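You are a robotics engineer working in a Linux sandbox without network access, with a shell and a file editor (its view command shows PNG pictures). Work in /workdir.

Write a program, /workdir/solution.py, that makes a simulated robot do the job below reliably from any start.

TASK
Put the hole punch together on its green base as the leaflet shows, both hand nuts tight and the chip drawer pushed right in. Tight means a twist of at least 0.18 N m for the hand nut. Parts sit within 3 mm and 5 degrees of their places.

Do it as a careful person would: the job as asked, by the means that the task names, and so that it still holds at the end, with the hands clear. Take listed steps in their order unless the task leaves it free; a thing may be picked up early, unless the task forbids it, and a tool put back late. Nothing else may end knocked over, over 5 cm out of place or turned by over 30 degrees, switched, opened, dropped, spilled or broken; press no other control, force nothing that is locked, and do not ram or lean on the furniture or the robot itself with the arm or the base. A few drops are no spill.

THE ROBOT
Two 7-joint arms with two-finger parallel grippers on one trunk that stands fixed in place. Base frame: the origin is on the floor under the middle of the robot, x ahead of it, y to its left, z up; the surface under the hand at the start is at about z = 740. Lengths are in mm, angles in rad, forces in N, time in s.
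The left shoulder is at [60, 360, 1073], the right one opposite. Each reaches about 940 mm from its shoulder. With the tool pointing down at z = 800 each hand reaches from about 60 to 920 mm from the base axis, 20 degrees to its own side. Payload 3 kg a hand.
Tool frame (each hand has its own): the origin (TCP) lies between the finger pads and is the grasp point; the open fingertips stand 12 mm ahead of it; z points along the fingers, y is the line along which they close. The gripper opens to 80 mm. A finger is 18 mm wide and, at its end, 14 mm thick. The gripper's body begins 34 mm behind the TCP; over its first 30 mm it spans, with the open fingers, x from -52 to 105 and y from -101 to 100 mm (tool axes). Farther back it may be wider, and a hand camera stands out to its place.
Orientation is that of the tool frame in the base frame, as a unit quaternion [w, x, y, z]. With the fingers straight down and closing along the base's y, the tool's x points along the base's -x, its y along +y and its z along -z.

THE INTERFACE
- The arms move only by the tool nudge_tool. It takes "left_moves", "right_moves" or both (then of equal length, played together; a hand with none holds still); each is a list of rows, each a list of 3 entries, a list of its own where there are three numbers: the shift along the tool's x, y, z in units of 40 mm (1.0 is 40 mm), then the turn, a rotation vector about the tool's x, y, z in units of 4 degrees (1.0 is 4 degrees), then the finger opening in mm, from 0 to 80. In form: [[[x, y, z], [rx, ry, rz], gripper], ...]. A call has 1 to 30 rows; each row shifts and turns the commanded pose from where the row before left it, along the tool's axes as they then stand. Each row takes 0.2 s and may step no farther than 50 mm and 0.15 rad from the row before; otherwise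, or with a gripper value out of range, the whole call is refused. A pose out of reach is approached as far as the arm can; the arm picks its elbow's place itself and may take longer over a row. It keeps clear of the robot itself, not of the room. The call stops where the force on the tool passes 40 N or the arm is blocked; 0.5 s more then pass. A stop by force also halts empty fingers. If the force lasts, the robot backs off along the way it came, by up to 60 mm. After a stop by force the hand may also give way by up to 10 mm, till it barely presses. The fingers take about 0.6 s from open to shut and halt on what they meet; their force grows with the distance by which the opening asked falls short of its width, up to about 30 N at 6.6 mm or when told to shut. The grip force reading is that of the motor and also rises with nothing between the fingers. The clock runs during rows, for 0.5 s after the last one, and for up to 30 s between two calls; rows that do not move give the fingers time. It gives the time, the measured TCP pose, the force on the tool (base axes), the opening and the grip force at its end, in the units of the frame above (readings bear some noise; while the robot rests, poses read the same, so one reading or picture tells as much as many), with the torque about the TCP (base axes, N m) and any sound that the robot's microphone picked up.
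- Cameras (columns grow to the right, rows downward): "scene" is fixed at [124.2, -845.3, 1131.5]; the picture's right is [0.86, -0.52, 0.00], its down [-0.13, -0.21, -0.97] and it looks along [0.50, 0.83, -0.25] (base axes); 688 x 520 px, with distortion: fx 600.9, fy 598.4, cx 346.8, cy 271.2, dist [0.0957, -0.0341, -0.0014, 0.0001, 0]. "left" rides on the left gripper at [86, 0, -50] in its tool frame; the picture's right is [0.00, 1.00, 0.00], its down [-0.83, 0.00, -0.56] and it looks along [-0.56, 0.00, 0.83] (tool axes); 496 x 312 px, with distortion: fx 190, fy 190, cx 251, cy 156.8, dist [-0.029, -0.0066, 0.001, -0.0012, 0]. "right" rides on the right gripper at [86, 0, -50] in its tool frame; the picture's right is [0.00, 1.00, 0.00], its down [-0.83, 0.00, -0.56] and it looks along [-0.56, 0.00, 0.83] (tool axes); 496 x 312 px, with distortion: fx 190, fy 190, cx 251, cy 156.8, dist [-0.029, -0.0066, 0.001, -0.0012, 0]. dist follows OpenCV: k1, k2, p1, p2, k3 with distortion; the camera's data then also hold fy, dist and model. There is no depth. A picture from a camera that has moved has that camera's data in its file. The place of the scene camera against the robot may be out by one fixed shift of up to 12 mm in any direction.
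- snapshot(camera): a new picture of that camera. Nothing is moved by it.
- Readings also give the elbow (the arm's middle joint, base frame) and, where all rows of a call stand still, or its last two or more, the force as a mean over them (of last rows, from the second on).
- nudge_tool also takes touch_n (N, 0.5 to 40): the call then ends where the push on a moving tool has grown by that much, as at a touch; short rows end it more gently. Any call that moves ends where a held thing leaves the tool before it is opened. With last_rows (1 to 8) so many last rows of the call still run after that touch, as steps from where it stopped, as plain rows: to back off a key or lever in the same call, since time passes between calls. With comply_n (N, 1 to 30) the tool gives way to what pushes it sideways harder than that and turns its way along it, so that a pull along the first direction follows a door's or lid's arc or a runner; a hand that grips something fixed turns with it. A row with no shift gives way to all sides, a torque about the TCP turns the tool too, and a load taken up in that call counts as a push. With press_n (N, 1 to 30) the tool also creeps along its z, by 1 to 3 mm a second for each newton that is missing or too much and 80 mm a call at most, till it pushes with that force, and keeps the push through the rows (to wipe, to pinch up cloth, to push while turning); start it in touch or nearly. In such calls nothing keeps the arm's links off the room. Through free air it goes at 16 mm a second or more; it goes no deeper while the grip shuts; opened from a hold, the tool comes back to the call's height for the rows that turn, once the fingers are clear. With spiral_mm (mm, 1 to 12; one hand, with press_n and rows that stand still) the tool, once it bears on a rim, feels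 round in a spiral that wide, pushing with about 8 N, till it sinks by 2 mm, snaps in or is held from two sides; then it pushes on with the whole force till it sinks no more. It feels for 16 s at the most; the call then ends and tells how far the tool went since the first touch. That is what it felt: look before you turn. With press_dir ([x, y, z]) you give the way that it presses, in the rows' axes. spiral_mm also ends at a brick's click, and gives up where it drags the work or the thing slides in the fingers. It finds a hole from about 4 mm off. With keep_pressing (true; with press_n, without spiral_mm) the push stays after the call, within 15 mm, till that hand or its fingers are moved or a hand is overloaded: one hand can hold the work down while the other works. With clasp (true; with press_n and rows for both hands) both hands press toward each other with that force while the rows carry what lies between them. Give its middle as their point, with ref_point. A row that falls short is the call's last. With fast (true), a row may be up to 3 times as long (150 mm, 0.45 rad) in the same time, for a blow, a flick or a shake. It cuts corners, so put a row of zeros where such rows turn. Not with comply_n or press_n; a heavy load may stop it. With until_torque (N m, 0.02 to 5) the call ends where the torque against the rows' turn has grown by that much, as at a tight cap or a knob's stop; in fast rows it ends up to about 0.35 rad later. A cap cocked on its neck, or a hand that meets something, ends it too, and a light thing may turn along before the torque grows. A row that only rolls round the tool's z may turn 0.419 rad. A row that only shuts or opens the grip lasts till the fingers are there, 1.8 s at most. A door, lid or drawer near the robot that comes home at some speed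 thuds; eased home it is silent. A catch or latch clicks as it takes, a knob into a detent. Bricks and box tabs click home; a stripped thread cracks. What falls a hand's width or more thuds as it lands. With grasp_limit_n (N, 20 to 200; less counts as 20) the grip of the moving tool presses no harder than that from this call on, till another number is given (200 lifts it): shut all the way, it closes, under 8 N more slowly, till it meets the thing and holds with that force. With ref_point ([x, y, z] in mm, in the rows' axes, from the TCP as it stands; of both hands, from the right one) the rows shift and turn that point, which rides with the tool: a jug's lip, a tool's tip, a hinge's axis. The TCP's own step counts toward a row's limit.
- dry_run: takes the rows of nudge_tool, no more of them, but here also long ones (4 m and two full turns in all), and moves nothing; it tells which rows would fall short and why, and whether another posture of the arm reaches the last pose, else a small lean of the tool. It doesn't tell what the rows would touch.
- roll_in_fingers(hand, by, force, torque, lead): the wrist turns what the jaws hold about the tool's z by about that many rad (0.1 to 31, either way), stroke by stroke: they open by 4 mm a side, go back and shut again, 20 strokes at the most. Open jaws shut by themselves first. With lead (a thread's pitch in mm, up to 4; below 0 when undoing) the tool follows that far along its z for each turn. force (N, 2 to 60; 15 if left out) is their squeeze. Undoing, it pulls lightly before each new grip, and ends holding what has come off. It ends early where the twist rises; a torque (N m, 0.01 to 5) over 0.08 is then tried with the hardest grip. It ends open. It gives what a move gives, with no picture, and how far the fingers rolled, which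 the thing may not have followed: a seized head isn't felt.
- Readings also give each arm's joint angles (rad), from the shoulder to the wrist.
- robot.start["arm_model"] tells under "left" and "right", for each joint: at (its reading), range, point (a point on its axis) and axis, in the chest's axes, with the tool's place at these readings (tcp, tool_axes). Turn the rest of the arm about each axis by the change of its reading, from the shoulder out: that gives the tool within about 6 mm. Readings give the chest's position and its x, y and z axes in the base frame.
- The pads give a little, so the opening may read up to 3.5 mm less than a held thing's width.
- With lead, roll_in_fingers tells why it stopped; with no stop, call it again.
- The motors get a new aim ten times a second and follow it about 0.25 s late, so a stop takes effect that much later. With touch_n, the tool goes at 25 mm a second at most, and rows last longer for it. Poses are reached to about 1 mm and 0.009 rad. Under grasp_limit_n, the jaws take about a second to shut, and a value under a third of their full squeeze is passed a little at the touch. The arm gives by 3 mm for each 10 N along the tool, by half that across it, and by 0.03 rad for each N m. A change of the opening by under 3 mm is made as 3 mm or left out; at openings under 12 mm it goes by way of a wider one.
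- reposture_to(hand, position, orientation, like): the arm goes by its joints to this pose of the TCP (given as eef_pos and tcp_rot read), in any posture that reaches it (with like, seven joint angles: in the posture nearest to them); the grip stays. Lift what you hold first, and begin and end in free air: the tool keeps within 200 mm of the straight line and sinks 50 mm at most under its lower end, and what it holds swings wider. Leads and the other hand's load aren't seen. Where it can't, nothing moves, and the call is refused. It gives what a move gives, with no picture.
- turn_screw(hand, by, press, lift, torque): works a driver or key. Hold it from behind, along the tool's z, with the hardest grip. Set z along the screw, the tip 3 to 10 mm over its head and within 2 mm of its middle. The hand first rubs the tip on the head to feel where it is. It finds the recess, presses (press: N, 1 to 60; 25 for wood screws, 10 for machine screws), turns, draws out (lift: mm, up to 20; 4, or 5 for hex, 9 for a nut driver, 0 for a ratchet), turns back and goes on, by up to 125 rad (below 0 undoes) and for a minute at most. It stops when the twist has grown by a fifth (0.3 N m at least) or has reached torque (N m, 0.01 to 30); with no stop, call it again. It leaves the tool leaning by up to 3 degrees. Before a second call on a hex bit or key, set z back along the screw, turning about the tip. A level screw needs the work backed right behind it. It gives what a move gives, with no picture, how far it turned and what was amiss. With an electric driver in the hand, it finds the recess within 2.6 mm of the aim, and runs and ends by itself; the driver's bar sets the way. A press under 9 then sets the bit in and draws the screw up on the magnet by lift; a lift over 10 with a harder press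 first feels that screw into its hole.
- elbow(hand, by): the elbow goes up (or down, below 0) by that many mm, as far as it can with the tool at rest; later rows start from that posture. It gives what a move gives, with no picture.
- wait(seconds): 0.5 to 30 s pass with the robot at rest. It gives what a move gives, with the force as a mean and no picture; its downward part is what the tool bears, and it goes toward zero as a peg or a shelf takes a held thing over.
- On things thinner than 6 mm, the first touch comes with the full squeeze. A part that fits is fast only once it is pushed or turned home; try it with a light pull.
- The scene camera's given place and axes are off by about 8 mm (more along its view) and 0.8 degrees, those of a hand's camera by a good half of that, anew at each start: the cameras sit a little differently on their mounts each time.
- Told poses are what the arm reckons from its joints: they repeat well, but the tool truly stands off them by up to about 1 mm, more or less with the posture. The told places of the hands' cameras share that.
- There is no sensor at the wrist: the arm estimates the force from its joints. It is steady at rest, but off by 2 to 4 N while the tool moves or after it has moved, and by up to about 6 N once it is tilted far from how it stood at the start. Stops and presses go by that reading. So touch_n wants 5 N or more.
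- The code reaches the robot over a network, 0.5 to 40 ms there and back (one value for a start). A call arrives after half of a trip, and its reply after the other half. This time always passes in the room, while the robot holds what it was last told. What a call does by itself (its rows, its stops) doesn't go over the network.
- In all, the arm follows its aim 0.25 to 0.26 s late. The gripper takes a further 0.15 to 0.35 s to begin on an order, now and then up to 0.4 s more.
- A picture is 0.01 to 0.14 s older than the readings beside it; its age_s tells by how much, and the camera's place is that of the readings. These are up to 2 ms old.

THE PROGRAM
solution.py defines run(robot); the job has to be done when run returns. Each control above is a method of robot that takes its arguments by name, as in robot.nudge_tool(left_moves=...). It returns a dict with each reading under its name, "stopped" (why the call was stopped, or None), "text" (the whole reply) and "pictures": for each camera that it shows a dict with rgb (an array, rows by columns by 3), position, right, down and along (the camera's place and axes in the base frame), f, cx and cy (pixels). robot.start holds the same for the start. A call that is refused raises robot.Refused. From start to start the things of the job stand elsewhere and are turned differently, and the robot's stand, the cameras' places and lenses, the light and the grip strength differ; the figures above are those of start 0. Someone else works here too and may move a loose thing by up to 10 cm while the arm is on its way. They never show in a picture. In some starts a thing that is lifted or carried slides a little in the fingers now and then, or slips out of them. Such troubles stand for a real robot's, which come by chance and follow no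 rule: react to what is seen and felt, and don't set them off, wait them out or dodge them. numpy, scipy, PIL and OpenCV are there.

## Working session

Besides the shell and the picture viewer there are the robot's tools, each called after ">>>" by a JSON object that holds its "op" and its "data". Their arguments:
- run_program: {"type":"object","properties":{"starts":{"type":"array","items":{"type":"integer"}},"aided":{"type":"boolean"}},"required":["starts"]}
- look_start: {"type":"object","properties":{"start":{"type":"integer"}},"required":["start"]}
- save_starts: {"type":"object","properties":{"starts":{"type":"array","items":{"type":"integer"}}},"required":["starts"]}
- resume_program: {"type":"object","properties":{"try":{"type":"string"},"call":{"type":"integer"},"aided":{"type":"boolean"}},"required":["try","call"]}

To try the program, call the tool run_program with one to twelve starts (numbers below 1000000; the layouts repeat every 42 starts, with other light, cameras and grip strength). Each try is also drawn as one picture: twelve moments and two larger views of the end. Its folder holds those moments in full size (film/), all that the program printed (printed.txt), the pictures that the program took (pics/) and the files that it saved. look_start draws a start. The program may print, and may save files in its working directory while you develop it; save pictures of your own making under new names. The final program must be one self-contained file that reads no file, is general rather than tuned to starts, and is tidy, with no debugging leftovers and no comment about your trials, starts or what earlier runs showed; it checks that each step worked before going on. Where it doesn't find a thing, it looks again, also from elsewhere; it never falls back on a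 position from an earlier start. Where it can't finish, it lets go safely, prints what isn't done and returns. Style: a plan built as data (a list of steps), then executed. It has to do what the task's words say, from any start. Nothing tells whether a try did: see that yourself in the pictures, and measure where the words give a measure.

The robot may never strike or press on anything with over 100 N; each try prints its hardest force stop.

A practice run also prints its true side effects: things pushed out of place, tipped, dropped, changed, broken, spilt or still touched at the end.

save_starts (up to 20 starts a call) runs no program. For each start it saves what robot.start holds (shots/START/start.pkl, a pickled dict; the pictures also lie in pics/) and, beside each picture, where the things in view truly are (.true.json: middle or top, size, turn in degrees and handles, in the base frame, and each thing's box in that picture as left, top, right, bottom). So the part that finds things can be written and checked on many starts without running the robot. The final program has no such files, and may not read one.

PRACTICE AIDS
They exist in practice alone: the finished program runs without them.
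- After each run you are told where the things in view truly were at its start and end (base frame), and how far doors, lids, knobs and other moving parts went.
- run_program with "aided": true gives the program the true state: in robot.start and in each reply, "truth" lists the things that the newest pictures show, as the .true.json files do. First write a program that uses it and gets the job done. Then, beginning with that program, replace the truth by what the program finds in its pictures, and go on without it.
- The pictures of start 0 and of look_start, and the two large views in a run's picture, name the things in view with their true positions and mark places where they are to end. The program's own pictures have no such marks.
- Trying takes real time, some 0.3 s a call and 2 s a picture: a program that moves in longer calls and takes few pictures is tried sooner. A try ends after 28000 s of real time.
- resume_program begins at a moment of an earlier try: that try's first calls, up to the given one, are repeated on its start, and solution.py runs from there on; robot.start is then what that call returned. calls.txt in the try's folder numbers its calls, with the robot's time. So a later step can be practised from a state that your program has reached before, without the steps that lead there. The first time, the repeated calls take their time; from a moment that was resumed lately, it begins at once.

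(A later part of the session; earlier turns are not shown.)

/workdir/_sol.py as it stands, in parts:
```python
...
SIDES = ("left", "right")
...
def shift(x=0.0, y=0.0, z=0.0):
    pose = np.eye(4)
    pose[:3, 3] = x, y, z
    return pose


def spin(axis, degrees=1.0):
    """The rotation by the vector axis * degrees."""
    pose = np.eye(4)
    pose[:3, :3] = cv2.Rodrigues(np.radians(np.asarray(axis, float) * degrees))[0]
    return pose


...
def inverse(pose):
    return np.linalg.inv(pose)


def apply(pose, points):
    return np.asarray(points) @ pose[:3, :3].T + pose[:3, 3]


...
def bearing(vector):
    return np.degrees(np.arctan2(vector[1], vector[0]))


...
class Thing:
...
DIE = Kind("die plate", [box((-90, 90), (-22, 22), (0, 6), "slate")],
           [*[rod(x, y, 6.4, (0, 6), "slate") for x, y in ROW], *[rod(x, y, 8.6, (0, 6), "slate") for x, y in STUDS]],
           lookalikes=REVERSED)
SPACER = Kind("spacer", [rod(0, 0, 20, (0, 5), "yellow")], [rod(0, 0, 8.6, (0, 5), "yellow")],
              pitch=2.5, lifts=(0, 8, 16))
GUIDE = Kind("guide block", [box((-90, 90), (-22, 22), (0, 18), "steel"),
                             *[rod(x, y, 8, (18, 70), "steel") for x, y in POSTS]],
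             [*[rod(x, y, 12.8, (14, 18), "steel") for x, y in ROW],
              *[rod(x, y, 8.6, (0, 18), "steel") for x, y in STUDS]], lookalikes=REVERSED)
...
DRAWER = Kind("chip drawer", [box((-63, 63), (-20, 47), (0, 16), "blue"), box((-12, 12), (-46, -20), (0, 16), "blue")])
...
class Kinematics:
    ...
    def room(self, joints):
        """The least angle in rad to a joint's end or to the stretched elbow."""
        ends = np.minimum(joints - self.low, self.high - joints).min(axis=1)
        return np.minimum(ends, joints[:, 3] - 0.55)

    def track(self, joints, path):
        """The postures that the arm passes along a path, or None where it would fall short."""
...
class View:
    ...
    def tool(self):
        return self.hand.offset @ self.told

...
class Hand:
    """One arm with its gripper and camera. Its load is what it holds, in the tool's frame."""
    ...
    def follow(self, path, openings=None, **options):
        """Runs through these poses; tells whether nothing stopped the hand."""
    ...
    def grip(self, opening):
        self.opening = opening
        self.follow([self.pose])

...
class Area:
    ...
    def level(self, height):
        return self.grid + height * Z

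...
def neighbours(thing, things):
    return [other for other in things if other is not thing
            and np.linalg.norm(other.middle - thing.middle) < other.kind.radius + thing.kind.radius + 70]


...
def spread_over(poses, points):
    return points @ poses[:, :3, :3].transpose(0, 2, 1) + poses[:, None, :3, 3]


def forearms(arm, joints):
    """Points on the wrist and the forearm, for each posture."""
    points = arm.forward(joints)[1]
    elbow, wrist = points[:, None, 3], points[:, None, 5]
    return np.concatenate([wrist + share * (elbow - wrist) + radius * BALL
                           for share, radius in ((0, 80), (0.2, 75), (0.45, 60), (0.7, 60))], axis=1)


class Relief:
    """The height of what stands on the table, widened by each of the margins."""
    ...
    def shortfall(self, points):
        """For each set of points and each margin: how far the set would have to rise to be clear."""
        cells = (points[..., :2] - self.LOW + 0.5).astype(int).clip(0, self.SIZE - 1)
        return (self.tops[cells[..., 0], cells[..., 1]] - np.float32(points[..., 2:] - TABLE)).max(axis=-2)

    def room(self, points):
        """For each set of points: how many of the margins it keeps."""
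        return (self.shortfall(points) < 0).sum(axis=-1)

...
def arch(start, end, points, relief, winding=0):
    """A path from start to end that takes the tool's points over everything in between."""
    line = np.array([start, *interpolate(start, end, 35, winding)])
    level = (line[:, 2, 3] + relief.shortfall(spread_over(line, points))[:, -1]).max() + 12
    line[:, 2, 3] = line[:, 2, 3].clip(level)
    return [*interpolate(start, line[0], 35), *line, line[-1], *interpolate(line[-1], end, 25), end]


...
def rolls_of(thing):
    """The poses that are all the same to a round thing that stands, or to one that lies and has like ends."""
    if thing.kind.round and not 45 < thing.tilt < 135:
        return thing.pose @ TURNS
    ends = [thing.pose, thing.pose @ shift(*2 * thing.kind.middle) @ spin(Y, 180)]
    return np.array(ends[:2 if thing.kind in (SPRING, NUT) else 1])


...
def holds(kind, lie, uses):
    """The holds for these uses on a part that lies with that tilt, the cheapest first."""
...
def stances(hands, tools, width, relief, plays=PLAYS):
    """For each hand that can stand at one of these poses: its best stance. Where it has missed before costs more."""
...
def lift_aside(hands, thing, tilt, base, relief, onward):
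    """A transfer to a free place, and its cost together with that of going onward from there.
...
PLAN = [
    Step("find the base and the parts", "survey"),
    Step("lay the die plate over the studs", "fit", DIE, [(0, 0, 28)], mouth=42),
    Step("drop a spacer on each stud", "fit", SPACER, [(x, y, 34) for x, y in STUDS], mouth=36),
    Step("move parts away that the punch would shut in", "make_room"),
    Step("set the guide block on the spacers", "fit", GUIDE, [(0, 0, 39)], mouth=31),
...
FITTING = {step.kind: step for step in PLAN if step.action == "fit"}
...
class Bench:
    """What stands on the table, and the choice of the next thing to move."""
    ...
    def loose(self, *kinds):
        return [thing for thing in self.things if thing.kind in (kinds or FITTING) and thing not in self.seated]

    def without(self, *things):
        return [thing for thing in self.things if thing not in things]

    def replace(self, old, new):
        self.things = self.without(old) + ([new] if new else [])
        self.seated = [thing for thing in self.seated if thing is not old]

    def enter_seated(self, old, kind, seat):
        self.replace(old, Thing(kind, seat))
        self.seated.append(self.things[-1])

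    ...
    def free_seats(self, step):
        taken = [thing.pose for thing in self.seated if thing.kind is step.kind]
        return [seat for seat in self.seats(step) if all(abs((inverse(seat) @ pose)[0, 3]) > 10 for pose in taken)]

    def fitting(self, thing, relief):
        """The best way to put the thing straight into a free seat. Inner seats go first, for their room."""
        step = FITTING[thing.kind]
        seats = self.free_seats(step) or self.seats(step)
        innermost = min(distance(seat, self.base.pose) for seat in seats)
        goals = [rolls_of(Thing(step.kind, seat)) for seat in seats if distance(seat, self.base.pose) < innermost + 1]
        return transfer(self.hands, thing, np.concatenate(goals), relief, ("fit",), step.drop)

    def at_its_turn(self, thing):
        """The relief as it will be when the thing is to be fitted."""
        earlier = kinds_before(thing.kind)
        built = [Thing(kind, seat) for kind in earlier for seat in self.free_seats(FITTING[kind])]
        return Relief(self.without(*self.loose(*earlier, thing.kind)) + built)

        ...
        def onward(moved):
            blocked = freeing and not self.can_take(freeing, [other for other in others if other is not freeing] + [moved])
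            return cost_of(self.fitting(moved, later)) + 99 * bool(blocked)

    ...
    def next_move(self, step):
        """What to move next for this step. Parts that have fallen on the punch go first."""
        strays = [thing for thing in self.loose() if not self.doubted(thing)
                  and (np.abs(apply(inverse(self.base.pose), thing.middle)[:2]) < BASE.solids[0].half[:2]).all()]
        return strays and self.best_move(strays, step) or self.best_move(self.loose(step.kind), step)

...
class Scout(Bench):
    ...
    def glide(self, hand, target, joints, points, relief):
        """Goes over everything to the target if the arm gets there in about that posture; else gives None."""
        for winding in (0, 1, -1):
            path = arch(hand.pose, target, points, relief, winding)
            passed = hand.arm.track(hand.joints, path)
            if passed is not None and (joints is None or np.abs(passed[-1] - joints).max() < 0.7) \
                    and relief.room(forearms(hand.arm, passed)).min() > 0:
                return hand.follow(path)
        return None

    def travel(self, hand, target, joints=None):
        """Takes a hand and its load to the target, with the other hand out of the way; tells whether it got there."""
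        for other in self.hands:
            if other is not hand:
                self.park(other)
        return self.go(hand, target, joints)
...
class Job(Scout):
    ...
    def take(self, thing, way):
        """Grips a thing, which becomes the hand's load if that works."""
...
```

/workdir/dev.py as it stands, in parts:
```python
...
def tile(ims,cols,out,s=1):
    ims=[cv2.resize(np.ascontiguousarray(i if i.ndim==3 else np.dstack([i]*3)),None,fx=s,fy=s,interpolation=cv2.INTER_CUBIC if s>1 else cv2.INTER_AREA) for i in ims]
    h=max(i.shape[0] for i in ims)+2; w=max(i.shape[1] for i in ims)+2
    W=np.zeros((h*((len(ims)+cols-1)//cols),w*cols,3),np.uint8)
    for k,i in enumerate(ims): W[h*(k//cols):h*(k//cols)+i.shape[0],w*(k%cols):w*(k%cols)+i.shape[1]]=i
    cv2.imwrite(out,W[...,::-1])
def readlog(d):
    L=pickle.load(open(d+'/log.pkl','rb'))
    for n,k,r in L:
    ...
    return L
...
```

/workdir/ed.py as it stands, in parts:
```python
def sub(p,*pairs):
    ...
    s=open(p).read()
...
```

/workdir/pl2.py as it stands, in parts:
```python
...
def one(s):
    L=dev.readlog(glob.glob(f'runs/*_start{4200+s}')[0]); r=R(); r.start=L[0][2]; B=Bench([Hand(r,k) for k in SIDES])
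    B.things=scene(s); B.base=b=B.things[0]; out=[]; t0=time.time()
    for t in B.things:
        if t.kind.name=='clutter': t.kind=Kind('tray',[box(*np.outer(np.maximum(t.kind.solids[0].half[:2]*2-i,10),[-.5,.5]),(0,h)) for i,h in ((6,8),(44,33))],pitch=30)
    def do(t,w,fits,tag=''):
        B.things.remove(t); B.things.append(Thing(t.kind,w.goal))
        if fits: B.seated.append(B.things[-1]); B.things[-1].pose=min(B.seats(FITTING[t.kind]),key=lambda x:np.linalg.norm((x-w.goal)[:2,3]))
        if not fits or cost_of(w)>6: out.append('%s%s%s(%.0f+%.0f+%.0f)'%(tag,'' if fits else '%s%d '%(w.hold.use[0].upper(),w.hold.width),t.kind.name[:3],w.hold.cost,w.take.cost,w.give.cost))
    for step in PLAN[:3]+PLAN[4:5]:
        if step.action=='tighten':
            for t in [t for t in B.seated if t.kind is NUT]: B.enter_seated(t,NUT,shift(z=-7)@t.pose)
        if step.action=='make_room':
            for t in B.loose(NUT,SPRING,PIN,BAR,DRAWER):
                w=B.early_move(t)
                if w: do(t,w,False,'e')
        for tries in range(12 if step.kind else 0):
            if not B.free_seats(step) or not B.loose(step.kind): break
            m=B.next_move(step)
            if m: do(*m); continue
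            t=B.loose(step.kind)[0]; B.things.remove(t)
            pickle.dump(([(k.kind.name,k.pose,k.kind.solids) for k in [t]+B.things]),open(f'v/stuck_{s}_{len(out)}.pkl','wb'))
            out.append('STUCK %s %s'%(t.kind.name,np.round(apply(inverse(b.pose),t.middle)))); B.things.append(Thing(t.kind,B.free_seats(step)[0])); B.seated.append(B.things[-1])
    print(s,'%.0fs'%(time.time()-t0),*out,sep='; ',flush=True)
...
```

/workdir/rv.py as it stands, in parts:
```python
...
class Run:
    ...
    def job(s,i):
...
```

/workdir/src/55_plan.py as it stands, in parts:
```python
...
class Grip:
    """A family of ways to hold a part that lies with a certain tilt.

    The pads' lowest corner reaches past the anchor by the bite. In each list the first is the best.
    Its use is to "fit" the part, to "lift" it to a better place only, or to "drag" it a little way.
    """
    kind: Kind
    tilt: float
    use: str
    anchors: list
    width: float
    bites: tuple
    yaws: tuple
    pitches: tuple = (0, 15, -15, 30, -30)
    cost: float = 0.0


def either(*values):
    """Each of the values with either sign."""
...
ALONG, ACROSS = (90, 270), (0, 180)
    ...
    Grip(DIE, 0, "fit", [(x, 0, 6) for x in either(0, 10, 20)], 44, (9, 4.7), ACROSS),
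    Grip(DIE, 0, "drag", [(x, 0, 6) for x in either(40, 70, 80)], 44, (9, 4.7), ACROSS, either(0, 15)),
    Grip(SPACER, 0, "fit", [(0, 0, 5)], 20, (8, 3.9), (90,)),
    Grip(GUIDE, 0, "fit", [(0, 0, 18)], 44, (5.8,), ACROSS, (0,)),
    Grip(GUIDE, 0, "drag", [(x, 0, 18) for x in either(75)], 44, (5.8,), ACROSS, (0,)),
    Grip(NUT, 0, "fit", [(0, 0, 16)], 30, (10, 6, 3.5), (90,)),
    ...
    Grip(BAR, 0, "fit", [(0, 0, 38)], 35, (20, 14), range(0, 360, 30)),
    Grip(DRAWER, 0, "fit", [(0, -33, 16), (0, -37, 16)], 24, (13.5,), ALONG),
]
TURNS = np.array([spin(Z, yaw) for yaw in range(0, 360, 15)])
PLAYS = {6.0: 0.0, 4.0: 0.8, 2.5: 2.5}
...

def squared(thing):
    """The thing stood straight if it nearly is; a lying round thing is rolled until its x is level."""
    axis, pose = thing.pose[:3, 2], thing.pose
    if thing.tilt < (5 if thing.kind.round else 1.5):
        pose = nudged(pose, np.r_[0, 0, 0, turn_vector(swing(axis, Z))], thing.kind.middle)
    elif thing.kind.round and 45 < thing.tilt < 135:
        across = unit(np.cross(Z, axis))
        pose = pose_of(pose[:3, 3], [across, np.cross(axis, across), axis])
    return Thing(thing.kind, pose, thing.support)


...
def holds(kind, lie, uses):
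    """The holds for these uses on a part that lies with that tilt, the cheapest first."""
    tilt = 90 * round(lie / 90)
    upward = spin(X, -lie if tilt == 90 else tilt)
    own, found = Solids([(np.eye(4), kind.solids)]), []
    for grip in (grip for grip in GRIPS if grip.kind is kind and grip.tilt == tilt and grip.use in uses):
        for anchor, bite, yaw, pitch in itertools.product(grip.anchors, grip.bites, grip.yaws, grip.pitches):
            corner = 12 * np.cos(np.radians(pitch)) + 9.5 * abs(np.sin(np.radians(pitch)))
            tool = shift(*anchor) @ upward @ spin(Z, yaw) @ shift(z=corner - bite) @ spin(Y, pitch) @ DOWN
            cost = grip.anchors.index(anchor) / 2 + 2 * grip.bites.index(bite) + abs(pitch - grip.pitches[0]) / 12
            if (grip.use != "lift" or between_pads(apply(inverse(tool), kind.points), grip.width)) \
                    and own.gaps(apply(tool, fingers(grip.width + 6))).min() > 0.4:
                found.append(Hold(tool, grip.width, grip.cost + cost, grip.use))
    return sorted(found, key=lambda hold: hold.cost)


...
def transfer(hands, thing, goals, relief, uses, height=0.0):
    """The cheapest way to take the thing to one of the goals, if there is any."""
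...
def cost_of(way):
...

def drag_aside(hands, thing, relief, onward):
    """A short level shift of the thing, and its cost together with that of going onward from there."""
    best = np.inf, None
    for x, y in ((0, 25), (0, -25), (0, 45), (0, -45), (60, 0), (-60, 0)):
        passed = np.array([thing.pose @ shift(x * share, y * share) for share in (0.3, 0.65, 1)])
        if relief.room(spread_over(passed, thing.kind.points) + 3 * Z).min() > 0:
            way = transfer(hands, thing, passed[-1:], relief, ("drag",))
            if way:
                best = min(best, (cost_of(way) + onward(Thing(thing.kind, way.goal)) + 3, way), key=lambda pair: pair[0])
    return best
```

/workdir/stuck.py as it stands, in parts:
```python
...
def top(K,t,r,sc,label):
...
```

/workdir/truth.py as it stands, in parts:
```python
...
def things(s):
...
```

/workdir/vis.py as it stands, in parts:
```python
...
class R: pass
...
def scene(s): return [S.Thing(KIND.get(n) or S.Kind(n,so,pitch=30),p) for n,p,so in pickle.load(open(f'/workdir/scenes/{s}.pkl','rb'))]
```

```bash
cd /workdir; cat ed.py; cat > e1.py <<'EOF'
from ed import sub
sub('55', '''    pitches: tuple = (0, 15, -15, 30, -30)
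    cost: float = 0.0
''', '''    pitches: tuple = (0, 15, -15, 30, -30)
    leans: tuple = (0,)
    cost: float = 0.0
''',
'''    Grip(DIE, 0, "drag", [(x, 0, 6) for x in either(40, 70, 80)], 44, (9, 4.7), ACROSS, either(0, 15)),
''','''    Grip(DIE, 0, "drag", [(x, 0, 6) for x in either(40, 70, 80)], 44, (9, 4.7), ACROSS, either(0, 15)),
    Grip(DIE, 0, "lift", [(x, 0, 6) for x in either(0, 20)], 45, (7, 5), ACROSS, either(0, 15), either(6, 12, 22), cost=4),
    Grip(DIE, 0, "drag", [(x, 0, 6) for x in either(40, 78)], 45, (7, 5), ACROSS, (0,), either(6, 12, 22), cost=4),
''',
'''    Grip(DRAWER, 0, "fit", [(0, -33, 16), (0, -37, 16)], 24, (13.5,), ALONG),
''','''    Grip(DRAWER, 0, "fit", [(0, -33, 16), (0, -37, 16)], 24, (13.5,), ALONG),
    Grip(DRAWER, 0, "drag", [(0, -33, 16), (0, -41, 16)], 24, (9, 5), ALONG),
''',
'''        for anchor, bite, yaw, pitch in itertools.product(grip.anchors, grip.bites, grip.yaws, grip.pitches):
''','''        for anchor, bite, yaw, pitch, lean in itertools.product(grip.anchors, grip.bites, grip.yaws, grip.pitches, grip.leans):
''',
'''spin(Z, yaw) @ shift(z=corner - bite)''','''spin(Z, yaw) @ spin(X, lean) @ shift(z=corner - bite)''',
'''def drag_aside(hands, thing, relief, onward):
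    """A short level shift of the thing, and its cost together with that of going onward from there."""
    best = np.inf, None
    for x, y in ((0, 25), (0, -25), (0, 45), (0, -45), (60, 0), (-60, 0)):
        passed = np.array([thing.pose @ shift(x * share, y * share) for share in (0.3, 0.65, 1)])
        if relief.room(spread_over(passed, thing.kind.points) + 3 * Z).min() > 0:
            way = transfer(hands, thing, passed[-1:], relief, ("drag",))
            if way:
                best = min(best, (cost_of(way) + onward(Thing(thing.kind, way.goal)) + 3, way), key=lambda pair: pair[0])
    return best
''','''def steady(kind, pose, relief):
    """Whether a flat thing would lie level there: what bears it reaches past its middle on all sides."""
    heights = relief.shortfall(apply(pose, kind.points)[:, None] * [1, 1, 0])[:, 0]
    borne = (kind.points - kind.middle)[heights > heights.max() - 0.5, :2]
    return max(borne.min(axis=0)) < -1.5 and min(borne.max(axis=0)) > 1.5


def drag_aside(hands, thing, relief, onward):
    """A short level shift of the thing, and its cost together with that of going onward from there."""
    best, turn = (np.inf, None), spin(Z, bearing(thing.pose[:3, 0]))
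    for step in apply(turn, [way * Y for way in either(24, 45, 65)] + [way * X for way in either(36, 56)]):
        passed = np.array([shift(*step * share) @ thing.pose for share in (0.3, 0.65, 1)])
        if relief.room(spread_over(passed, thing.kind.points) + 3 * Z).min() > 0 and steady(thing.kind, passed[-1], relief):
            way = transfer(hands, thing, passed[-1:], relief, ("drag",))
            if way:
                later = onward(squared(Thing(thing.kind, way.goal), 30))
                best = min(best, (cost_of(way) + later + 3, way), key=lambda pair: pair[0])
    return best
''',
'''def squared(thing):
    """The thing stood straight if it nearly is; a lying round thing is rolled until its x is level."""
    axis, pose = thing.pose[:3, 2], thing.pose
    if thing.tilt < (5 if thing.kind.round else 1.5):
''','''def squared(thing, nearly=1.5):
    """The thing stood straight if it nearly is; a lying round thing is rolled until its x is level."""
    axis, pose = thing.pose[:3, 2], thing.pose
    if thing.tilt < (5 if thing.kind.round else nearly):
''')
sub('70','''        """Goes over everything to the target if the arm gets there in about that posture; else gives None."""
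        for winding in (0, 1, -1):
            path = arch(hand.pose, target, points, relief, winding)
            passed = hand.arm.track(hand.joints, path)
            if passed is not None and (joints is None or np.abs(passed[-1] - joints).max() < 0.7) \\
                    and relief.room(forearms(hand.arm, passed)).min() > 0:
                return hand.follow(path)
        return None
''','''        """Goes over everything to the target if the arm gets there in about that posture; else gives None.

        A load is safest when it is kept low, so with one any roomy posture will do.
        """
        for winding in (0, 1, -1):
            path = arch(hand.pose, target, points, relief, winding)
            passed = hand.arm.track(hand.joints, path)
            if passed is None or relief.room(forearms(hand.arm, passed)).min() == 0:
                continue
            roomy = hand.arm.room(passed)[-1] > 0.4 and relief.room(forearms(hand.arm, passed[-1:]) - 50 * Z)[0] > 3
            if joints is None or np.abs(passed[-1] - joints).max() < 0.7 or hand.load and roomy:
                return hand.follow(path)
        return None
''')
EOF
python e1.py; grep -n "cost=" src/55_plan.py | cut -c1-60 | head -3; export OMP_NUM_THREADS=1 OPENBLAS_NUM_THREADS=1; time python pl2.py 2>&1 | grep ";.*;\|Error" | sort -n
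cat > t2.py <<'EOF'
from rv import *
r=Run('039_start152')
for n in (34,51):
    j=r.job(n); t0=time.time(); m=j.next_move(PLAN[1])
    print(n,m and (m[0].kind.name,m[1].hold.use,m[1].hold.cost,m[1].take.cost,m[1].give.cost,m[0].middle,m[1].goal[:3,3],m[1].take.tool[:3,2],apply(inverse(m[0].pose),m[1].take.tool[:3,3]),m[2]),time.time()-t0)
EOF
python t2.py
```

```text
def sub(p,*pairs):
    p='/workdir/src/'+[f for f in __import__('os').listdir('/workdir/src') if f.startswith(p)][0]
    s=open(p).read()
    for a,b in zip(pairs[::2],pairs[1::2]):
        assert s.count(a)==1,(p,a,s.count(a))
        s=s.replace(a,b)
    open(p,'w').write(s)
37:    Grip(DIE, 0, "lift", [(x, 0, 6) for x in either(0, 20
38:    Grip(DIE, 0, "drag", [(x, 0, 6) for x in either(40, 7
44:    Grip(NUT, 90, "lift", [(0, 0, 8)], 17, (4, -4), (0,),
1; 6s; D44 die(1+0+0)
4; 11s; D44 die(4+0+3)
7; 7s; D44 die(2+1+0)
8; 4s; D44 die(2+0+0)
11; 3s; L45 die(8+10+1)
13; 5s; D44 die(2+1+0)
16; 5s; F44 die(6+1+0)
18; 6s; D44 die(2+1+0)
19; 6s; F44 gui(0+0+0)
21; 6s; D44 die(2+0+0)
24; 3s; die(4+7+0)
26; 4s; L45 die(7+6+0)
27; 2s; F44 gui(0+0+0)
30; 6s; D44 die(2+1+0)
31; 2s; F44 die(4+1+0)
34; 2s; D44 gui(0+1+1); D44 gui(0+1+2); F44 gui(0+0+0)
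38; 9s; D44 die(2+1+0)
39; 7s; D44 die(2+1+0)
34 ('die plate', 'lift', 7.25, np.float64(5.523946098792709), np.float64(0.007141045974834786), array([573.36, 218.47, 751.01]), array([380.03,   0.06, 740.  ]), array([-0.28, -0.01, -0.96]), array([ 0.  , -0.94, 15.  ]), False) 3.285947322845459
51 ('die plate', 'lift', 4.5, np.float64(0.017813984023185257), np.float64(0.8178151544592854), array([591.01, 177.31, 747.43]), array([405.02,  50.07, 740.  ]), array([-0.02,  0.05, -1.  ]), array([20.  ,  1.04, 10.89]), False) 1.183628797531128
real	1m12.025s
user	2m19.210s
sys	0m1.102s
```

```bash
cd /workdir; cat > e1.py <<'EOF'
from ed import sub
sub('60','''            blocked = freeing and not self.can_take(freeing, [other for other in others if other is not freeing] + [moved])
            return cost_of(self.fitting(moved, later)) + 99 * bool(blocked)

        options = []
        for tilt in [tilt for tilt in thing.kind.lies if tilt == thing.kind.lies[0] or tilt == 90]:
            options.append(lift_aside(self.hands, thing, tilt, self.base, relief, onward))
            if options[-1][0] < 25:
                return options[-1]
        return min(*options, drag_aside(self.hands, thing, relief, onward), key=lambda pair: pair[0])

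    def can_take(self, thing, others):
        thing, relief = squared(thing), Relief(others)
        return any(stances(self.hands, rolls_of(thing) @ hold.tool, hold.width, relief)
                   for hold in holds(thing.kind, round(thing.tilt), ("fit", "lift")))
''','''            rest = [other for other in others if other is not freeing] + [moved]
            return cost_of(self.fitting(moved, later)) + (self.effort(freeing, rest) if freeing else 0)

        options = [(np.inf, None) if thing.kind.round else drag_aside(self.hands, thing, relief, onward)]
        for tilt in [tilt for tilt in thing.kind.lies if tilt == thing.kind.lies[0] or tilt == 90]:
            options.append(lift_aside(self.hands, thing, tilt, self.base, relief, onward))
            if options[-1][0] < 25:
                break
        return min(options, key=lambda pair: pair[0])

    def effort(self, thing, others):
        """The cost of the easiest way to take the thing from among the others."""
        thing, relief, best = squared(thing), Relief(others), 99.0
        for hold in holds(thing.kind, round(thing.tilt), ("fit", "lift")):
            if hold.cost + 1 < best:
                takes = stances(self.hands, rolls_of(thing) @ hold.tool, hold.width, relief)
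                best = min([best, *(hold.cost + take.cost for take in takes.values())])
        return best
''','''            for other in neighbours(part, self.loose()) if min(option[0] for option in options) > 12 else ():
                if self.can_take(part, self.without(part, other)) and not self.can_take(part, self.without(part)):
''','''            hard = min(option[0] for option in options) > 12 and self.effort(part, self.without(part))
            for other in neighbours(part, self.loose()) if hard else ():
                if self.effort(part, self.without(part, other)) < hard - 5:
''')
sub('55','''    return best


# ---------------------------------------------------------------- the leaflet''' ,'''XX''') if 0 else None
EOF
python e1.py; export OMP_NUM_THREADS=1 OPENBLAS_NUM_THREADS=1; time python pl2.py 2>&1 | grep ";.*;\|Error" | sort -n; python t2.py
```

```text
1; 5s; D44 die(1+0+0)
4; 10s; D44 die(4+0+3)
7; 7s; D44 die(2+1+0)
8; 4s; D44 die(2+0+0)
11; 4s; D44 die(2+0+0)
13; 6s; D44 die(2+1+0)
16; 12s; F44 gui(0+1+0)
18; 7s; D44 die(2+1+0)
19; 8s; F44 gui(0+0+0)
21; 6s; D44 die(2+0+0)
24; 8s; D44 die(2+0+0)
26; 5s; D44 die(2+0+0)
27; 2s; F44 gui(0+0+0)
30; 5s; D44 die(2+1+0)
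31; 5s; D44 die(2+0+0)
34; 2s; D44 gui(0+1+1); D44 gui(0+1+2); F44 gui(0+0+0)
38; 6s; D44 die(2+1+0)
39; 4s; D44 die(2+1+0)
34 ('die plate', 'drag', 2.0, np.float64(0.004050773600658411), np.float64(0.003911317075772559), array([573.36, 218.47, 751.01]), array([583.06, 196.52, 748.01]), array([ 0.,  0., -1.]), array([80.  ,  0.  ,  8.97]), False) 3.31011700630188
51 ('die plate', 'lift', 4.5, np.float64(0.017813984023185257), np.float64(0.8178151544592854), array([591.01, 177.31, 747.43]), array([405.02,  50.07, 740.  ]), array([-0.02,  0.05, -1.  ]), array([20.  ,  1.04, 10.89]), False) 1.2095599174499512
real	1m13.480s
user	2m21.890s
sys	0m1.243s
```

```bash
cd /workdir; export OMP_NUM_THREADS=1 OPENBLAS_NUM_THREADS=1; cat > t3.py <<'EOF'
from stuck import *
s=34
L=dev.readlog(glob.glob(f'runs/*_start{4200+s}')[0]); r=R(); r.start=L[0][2]; B=Bench([Hand(r,k) for k in SIDES])
B.things=scene(s); B.base=b=B.things[0]
for k in (DIE,SPACER,SPACER):
    B.enter_seated(B.loose(k)[0],k,B.free_seats(FITTING[k])[0])
ims=[]
for i in range(4):
    t=B.loose(GUIDE)[0]; ims.append(top(B.without(t),t,200,1,str(i)))
    rel=Relief(B.without(t)); later=B.at_its_turn(t)
    onward=lambda m: cost_of(B.fitting(m,later))
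    print('direct',cost_of(B.fitting(t,rel)),'drag',drag_aside(B.hands,t,rel,onward)[0],'lift',lift_aside(B.hands,t,0,b,rel,onward)[0],'effort',B.effort(t,B.without(t)))
    m=B.next_move(FITTING[GUIDE]); print(m[0].kind.name,m[1].hold.use,m[0].middle,apply(m[1].goal,GUIDE.middle),m[2],cost_of(m[1]))
    if m[2]: break
    B.replace(m[0],Thing(m[0].kind,m[1].goal))
dev.tile(ims,4,'v/a.png')
EOF
python t3.py
```

```text
direct 99.0 drag 4.673429759538359 lift inf effort 99.0
guide block drag [545.83 358.75 778.86] [541.46 382.35 778.86] False 1.6675662843169037
direct 99.0 drag 5.4268681639814265 lift inf effort 99.0
guide block drag [541.46 382.35 778.86] [506.06 375.79 778.86] False 2.4147135713703047
direct 99.0 drag 5.4205770465917595 lift 0.2034780061763271 effort 0.19478629157238495
guide block fit [506.06 375.79 778.86] [455.08 -25.1  775.  ] False 0.19817305992840295
direct 0.0053049462479241635 drag 3.0069571871073535 lift 0.007067648410569036 effort 0.0008813510813224365
guide block fit [455.08 -25.1  775.  ] [630.09  49.89 814.  ] True 0.0053049462479241635
```

```bash
cd /workdir; export OMP_NUM_THREADS=1 OPENBLAS_NUM_THREADS=1; (python pl.py > v/pl.txt 2>&1 &) ; for s in 143 146 150; do echo == $s; grep -v "refit\|correction\|  off\|travel True\|reposture\|stroke\|twist" runs/039_start$s/notes.txt | grep -B9 -A6 "get rid" | cut -c1-170; done
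```

```text
== 143
408   sits spring 0.55 [619.4 114.8 806.9] [-1.1 -1.4  0.9] tilt 0
408   sits spring 0.57 [620.1  51.9 806.6] [-0.4 -0.3  0.6] tilt 1
408   sits spring 0.60 [620.4 147.1 806.7] [-0.1 -1.   0.7] tilt 0
408 STEP put a pin through each spring
408 MOVE pin fit right [ 455.  -125.3  745.3] -> [620.5 116.2 779. ] w 14 26.0 26.0 cost 1 1 1
415   at grip [-0.1 -0.6 -0. ] 
416   width 12.8 [-0.2 -0.2  2.3]
421   in hand 0.21 FREE(0.13) [ 3.5 -1.5 -0.6] [ 1.5  2.7 -0.9]
423   insert 4.8 of 38.0 [ 0.4  0.  -4.8] [-2.   1.5  0.8]  the force on the tool changed by as much as was asked; the 
424 get rid
435   sits spring 0.62 [619.4  84.2 806.8] [-1.   0.   0.8] tilt 1
435   sits spring 0.51 [619.4 115.1 806.9] [-1.1 -1.   0.9] tilt 1
435   sits spring 0.60 [619.8  52.1 806.6] [-0.6 -0.   0.6] tilt 1
435   sits spring 0.59 [620.5 147.3 807. ] [-0.  -0.9  1. ] tilt 0
435 MOVE pin fit right [ 456.  -124.5  745.3] -> [620.5 116.2 779. ] w 14 26.0 26.0 cost 1 0 1
440   at grip [-0.3  0.5 -0.3] 
== 146
547 MOVE chip drawer fit right [ 730.1 -325.6  748. ] -> [627.7 100.4 742.1] w 24 36.0 36.0 cost 0 0 0
551 look_around [ 730.1 -325.6  748. ]
557   sits chip drawer 0.00 [628.2 100.4 750.1] [-0.  0.  0.] tilt 0
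557   found chip drawer 1 (0, 8) (array([ 706., -261.,  748.]), 0.53)
557 MOVE chip drawer fit right [ 706.  -260.6  748.1] -> [627.7 100.4 742.1] w 24 36.0 36.0 cost 0 0 0
561   at grip [ 0.3  0.5 -0. ] 
562   width 23.4 [-0.1  0.6  0.6]
565   in hand 0.80 FREE(0.57) [-1.4 -0.1  0.1] [-0.4 -2.  -0.1]
567   insert 6.0 of 44.0 [ 6.   0.6 -0.4] [ 0.2  1.  -1.2]  the force on the tool changed by as much as was asked; the 
568 get rid
574 MOVE chip drawer fit left [428.7  25.3 748. ] -> [627.7 100.4 742.1] w 24 36.0 36.0 cost 0 0 1
579   at grip [-0.6 -0.3  0.3] 
580   width 23.4 [-2.8 -1.  -1.3]
583   in hand 0.78 FREE(0.55) [-1.4 -0.3 -0.4] [-0.3 -3.6  0.4]
587   insert 6.8 of 44.0 [ 6.8  0.8 -0.7] [-1.9  0.4 -0.7] the force on the tool changed by as much as was asked; the c
588 get rid
594 MOVE chip drawer fit left [453.   51.6 747.9] -> [627.7 100.4 742.1] w 24 36.0 36.0 cost 0 0 4
598   at grip [ 0.5 -0.6  0.1] 
599   width 23.4 [-0.1 -0.5  1.5]
602   in hand 0.79 FREE(0.58) [-1.9 -0.1 -0. ] [-0.6 -2.4  0.1]
604   insert 44.1 of 44.0 [44.1 -0.3  0. ] [-2.5 -0.4  0.6] 
607   sits chip drawer 0.36 [626.3 100.8 750.1] [-1.9  0.4 -0. ] tilt 4
== 150
148   at grip [ 0.6 -0.4  0.3] 
149   width 28.3 [ 0.4  0.4 -0.5]
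152   in hand 0.33 FREE(0.09) [2.3 0.1 2.8] [0.2 1.3 0. ]
154   in hand 0.32 FREE(0.09) [1.8 0.1 3.1] [-0.1  1.3  0. ]
156   insert 1.4 of 10.0 [ 0.4  0.5 -1.4] [0.6 0.3 0.9]  the force on the tool changed by as much as was asked; the 
158   in hand 0.30  [ 0.  -0.1  0. ] [ 0.3  0.  -0.2]
160   in hand 0.29  [0. 0. 0.] [-0.  0.  0.]
161   insert 3.7 of 10.0 [-0.4 -0.8 -3.7] [ 0.   0.7 -0.2]  the force on the tool changed by as much as was asked; the 
162   feel 7.6 [-1.2 -2.1 -8.8] [0.4 2.2 0.5]  it sank and bears again, or is held from two sides; the com
163 get rid
169 MOVE hand nut fit right [330.4  76.1 748. ] -> [592.2  71.6 804. ] w 30 42.0 42.0 cost 0 0 0
173   at grip [-0.2  0.1 -0. ] 
174   width 28.3 [0.9 0.9 1. ]
177   in hand 0.32  [ 0.1 -0.4  0.1] [ 1.2  0.1 -0.7]
179   in hand 0.32  [ 0.1 -0.4  0.1] [ 1.2  0.1 -0.8]
180   insert 9.5 of 10.0 [-0.3  0.  -9.5] [0.6 0.7 3.7] 
--
410   sits pin 0.00 [570.4 134.1 816.8] [ 0.   0.5 -0.9] tilt 0
410   sits pin 0.00 [570.3 101.5 804.4] [ 0.  -0.1  0.8] tilt 0
410   sits pin 0.00 [570.7 102.6 815.1] [ 0.4  1.  -2.5] tilt 1
410   found pin 1 (0, 8) (array([553., 257., 771.]), 0.15)
410 MOVE pin fit left [552.8 257.3 770.6] -> [570.4 165.6 779. ] w 14 26.0 26.0 cost 0 0 0
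414   at grip [ 0.8 -0.4  0. ] 
415   width 12.2 [ 0.5 -2.   1.8]
418   in hand 0.11  [-1.   1.3 -1.1] [-0.7 -0.   0.6]
420   insert 17.8 of 38.0 [  0.2  -0.4 -17.8] [-1.1 -0.8  0.8] the force on the tool changed by as much as was asked; the c
421 get rid
432   sits spring 0.51 [569.8 166.3 806.5] [-0.6  0.8  0.5] tilt 1
432   sits spring 0.44 [569.9 133.9 806.5] [-0.5  0.3  0.5] tilt 1
432   sits spring 0.32 [569.7 197.3 807. ] [-0.7 -0.3  1. ] tilt 1
432   sits spring 0.39 [569.8 102.4 806.4] [-0.5  0.8  0.4] tilt 0
432 MOVE pin fit right [354.6 248.6 764.3] -> [570.3 133.6 779. ] w 14 26.0 26.0 cost 0 2 1
435 look_around [354.6 248.6 764.3]
--
491   sits pin 0.33 [570.2 133.4 804.8] [-0.1 -0.2  1.2] tilt 1
491   sits pin 0.32 [569.9 166.4 804.6] [-0.5  0.8  1. ] tilt 2
491   sits spring 0.41 [570.8 197.7 806. ] [0.4 0.1 0. ] tilt 1
491   sits spring 0.35 [570.7 102.1 806.1] [0.4 0.5 0.1] tilt 0
491 MOVE pin fit left [430.9  27.5 745.3] -> [570.4 197.6 779. ] w 14 26.0 26.0 cost 1 1 1
497   at grip [-0.1  0.4  0.3] 
498   width 12.7 [-1.6 -0.3  0.9]
501   in hand 0.08  [ 0.2 -0.1  0.3] [ 0.1  0.  -0.1]
503   insert 4.0 of 38.0 [ 0.3 -0.3 -4. ] [ 0.3 -1.3  0.1] the force on the tool changed by as much as was asked; the c
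504 get rid
514   sits pin 0.32 [570.3 133.5 804.8] [-0.1 -0.1  1.1] tilt 1
514   sits pin 0.33 [569.6 165.9 804.7] [-0.7  0.3  1. ] tilt 1
514   sits spring 0.45 [570.6 198.  806.7] [0.2 0.4 0.7] tilt 1
514   sits spring 0.33 [569.6 102.2 806.9] [-0.7  0.6  0.9] tilt 0
514 MOVE pin fit left [405.1  24.2 745.3] -> [570.4 197.6 779. ] w 14 26.0 26.0 cost 1 0 2
518   at grip [0.3 0.4 0.8] 
```

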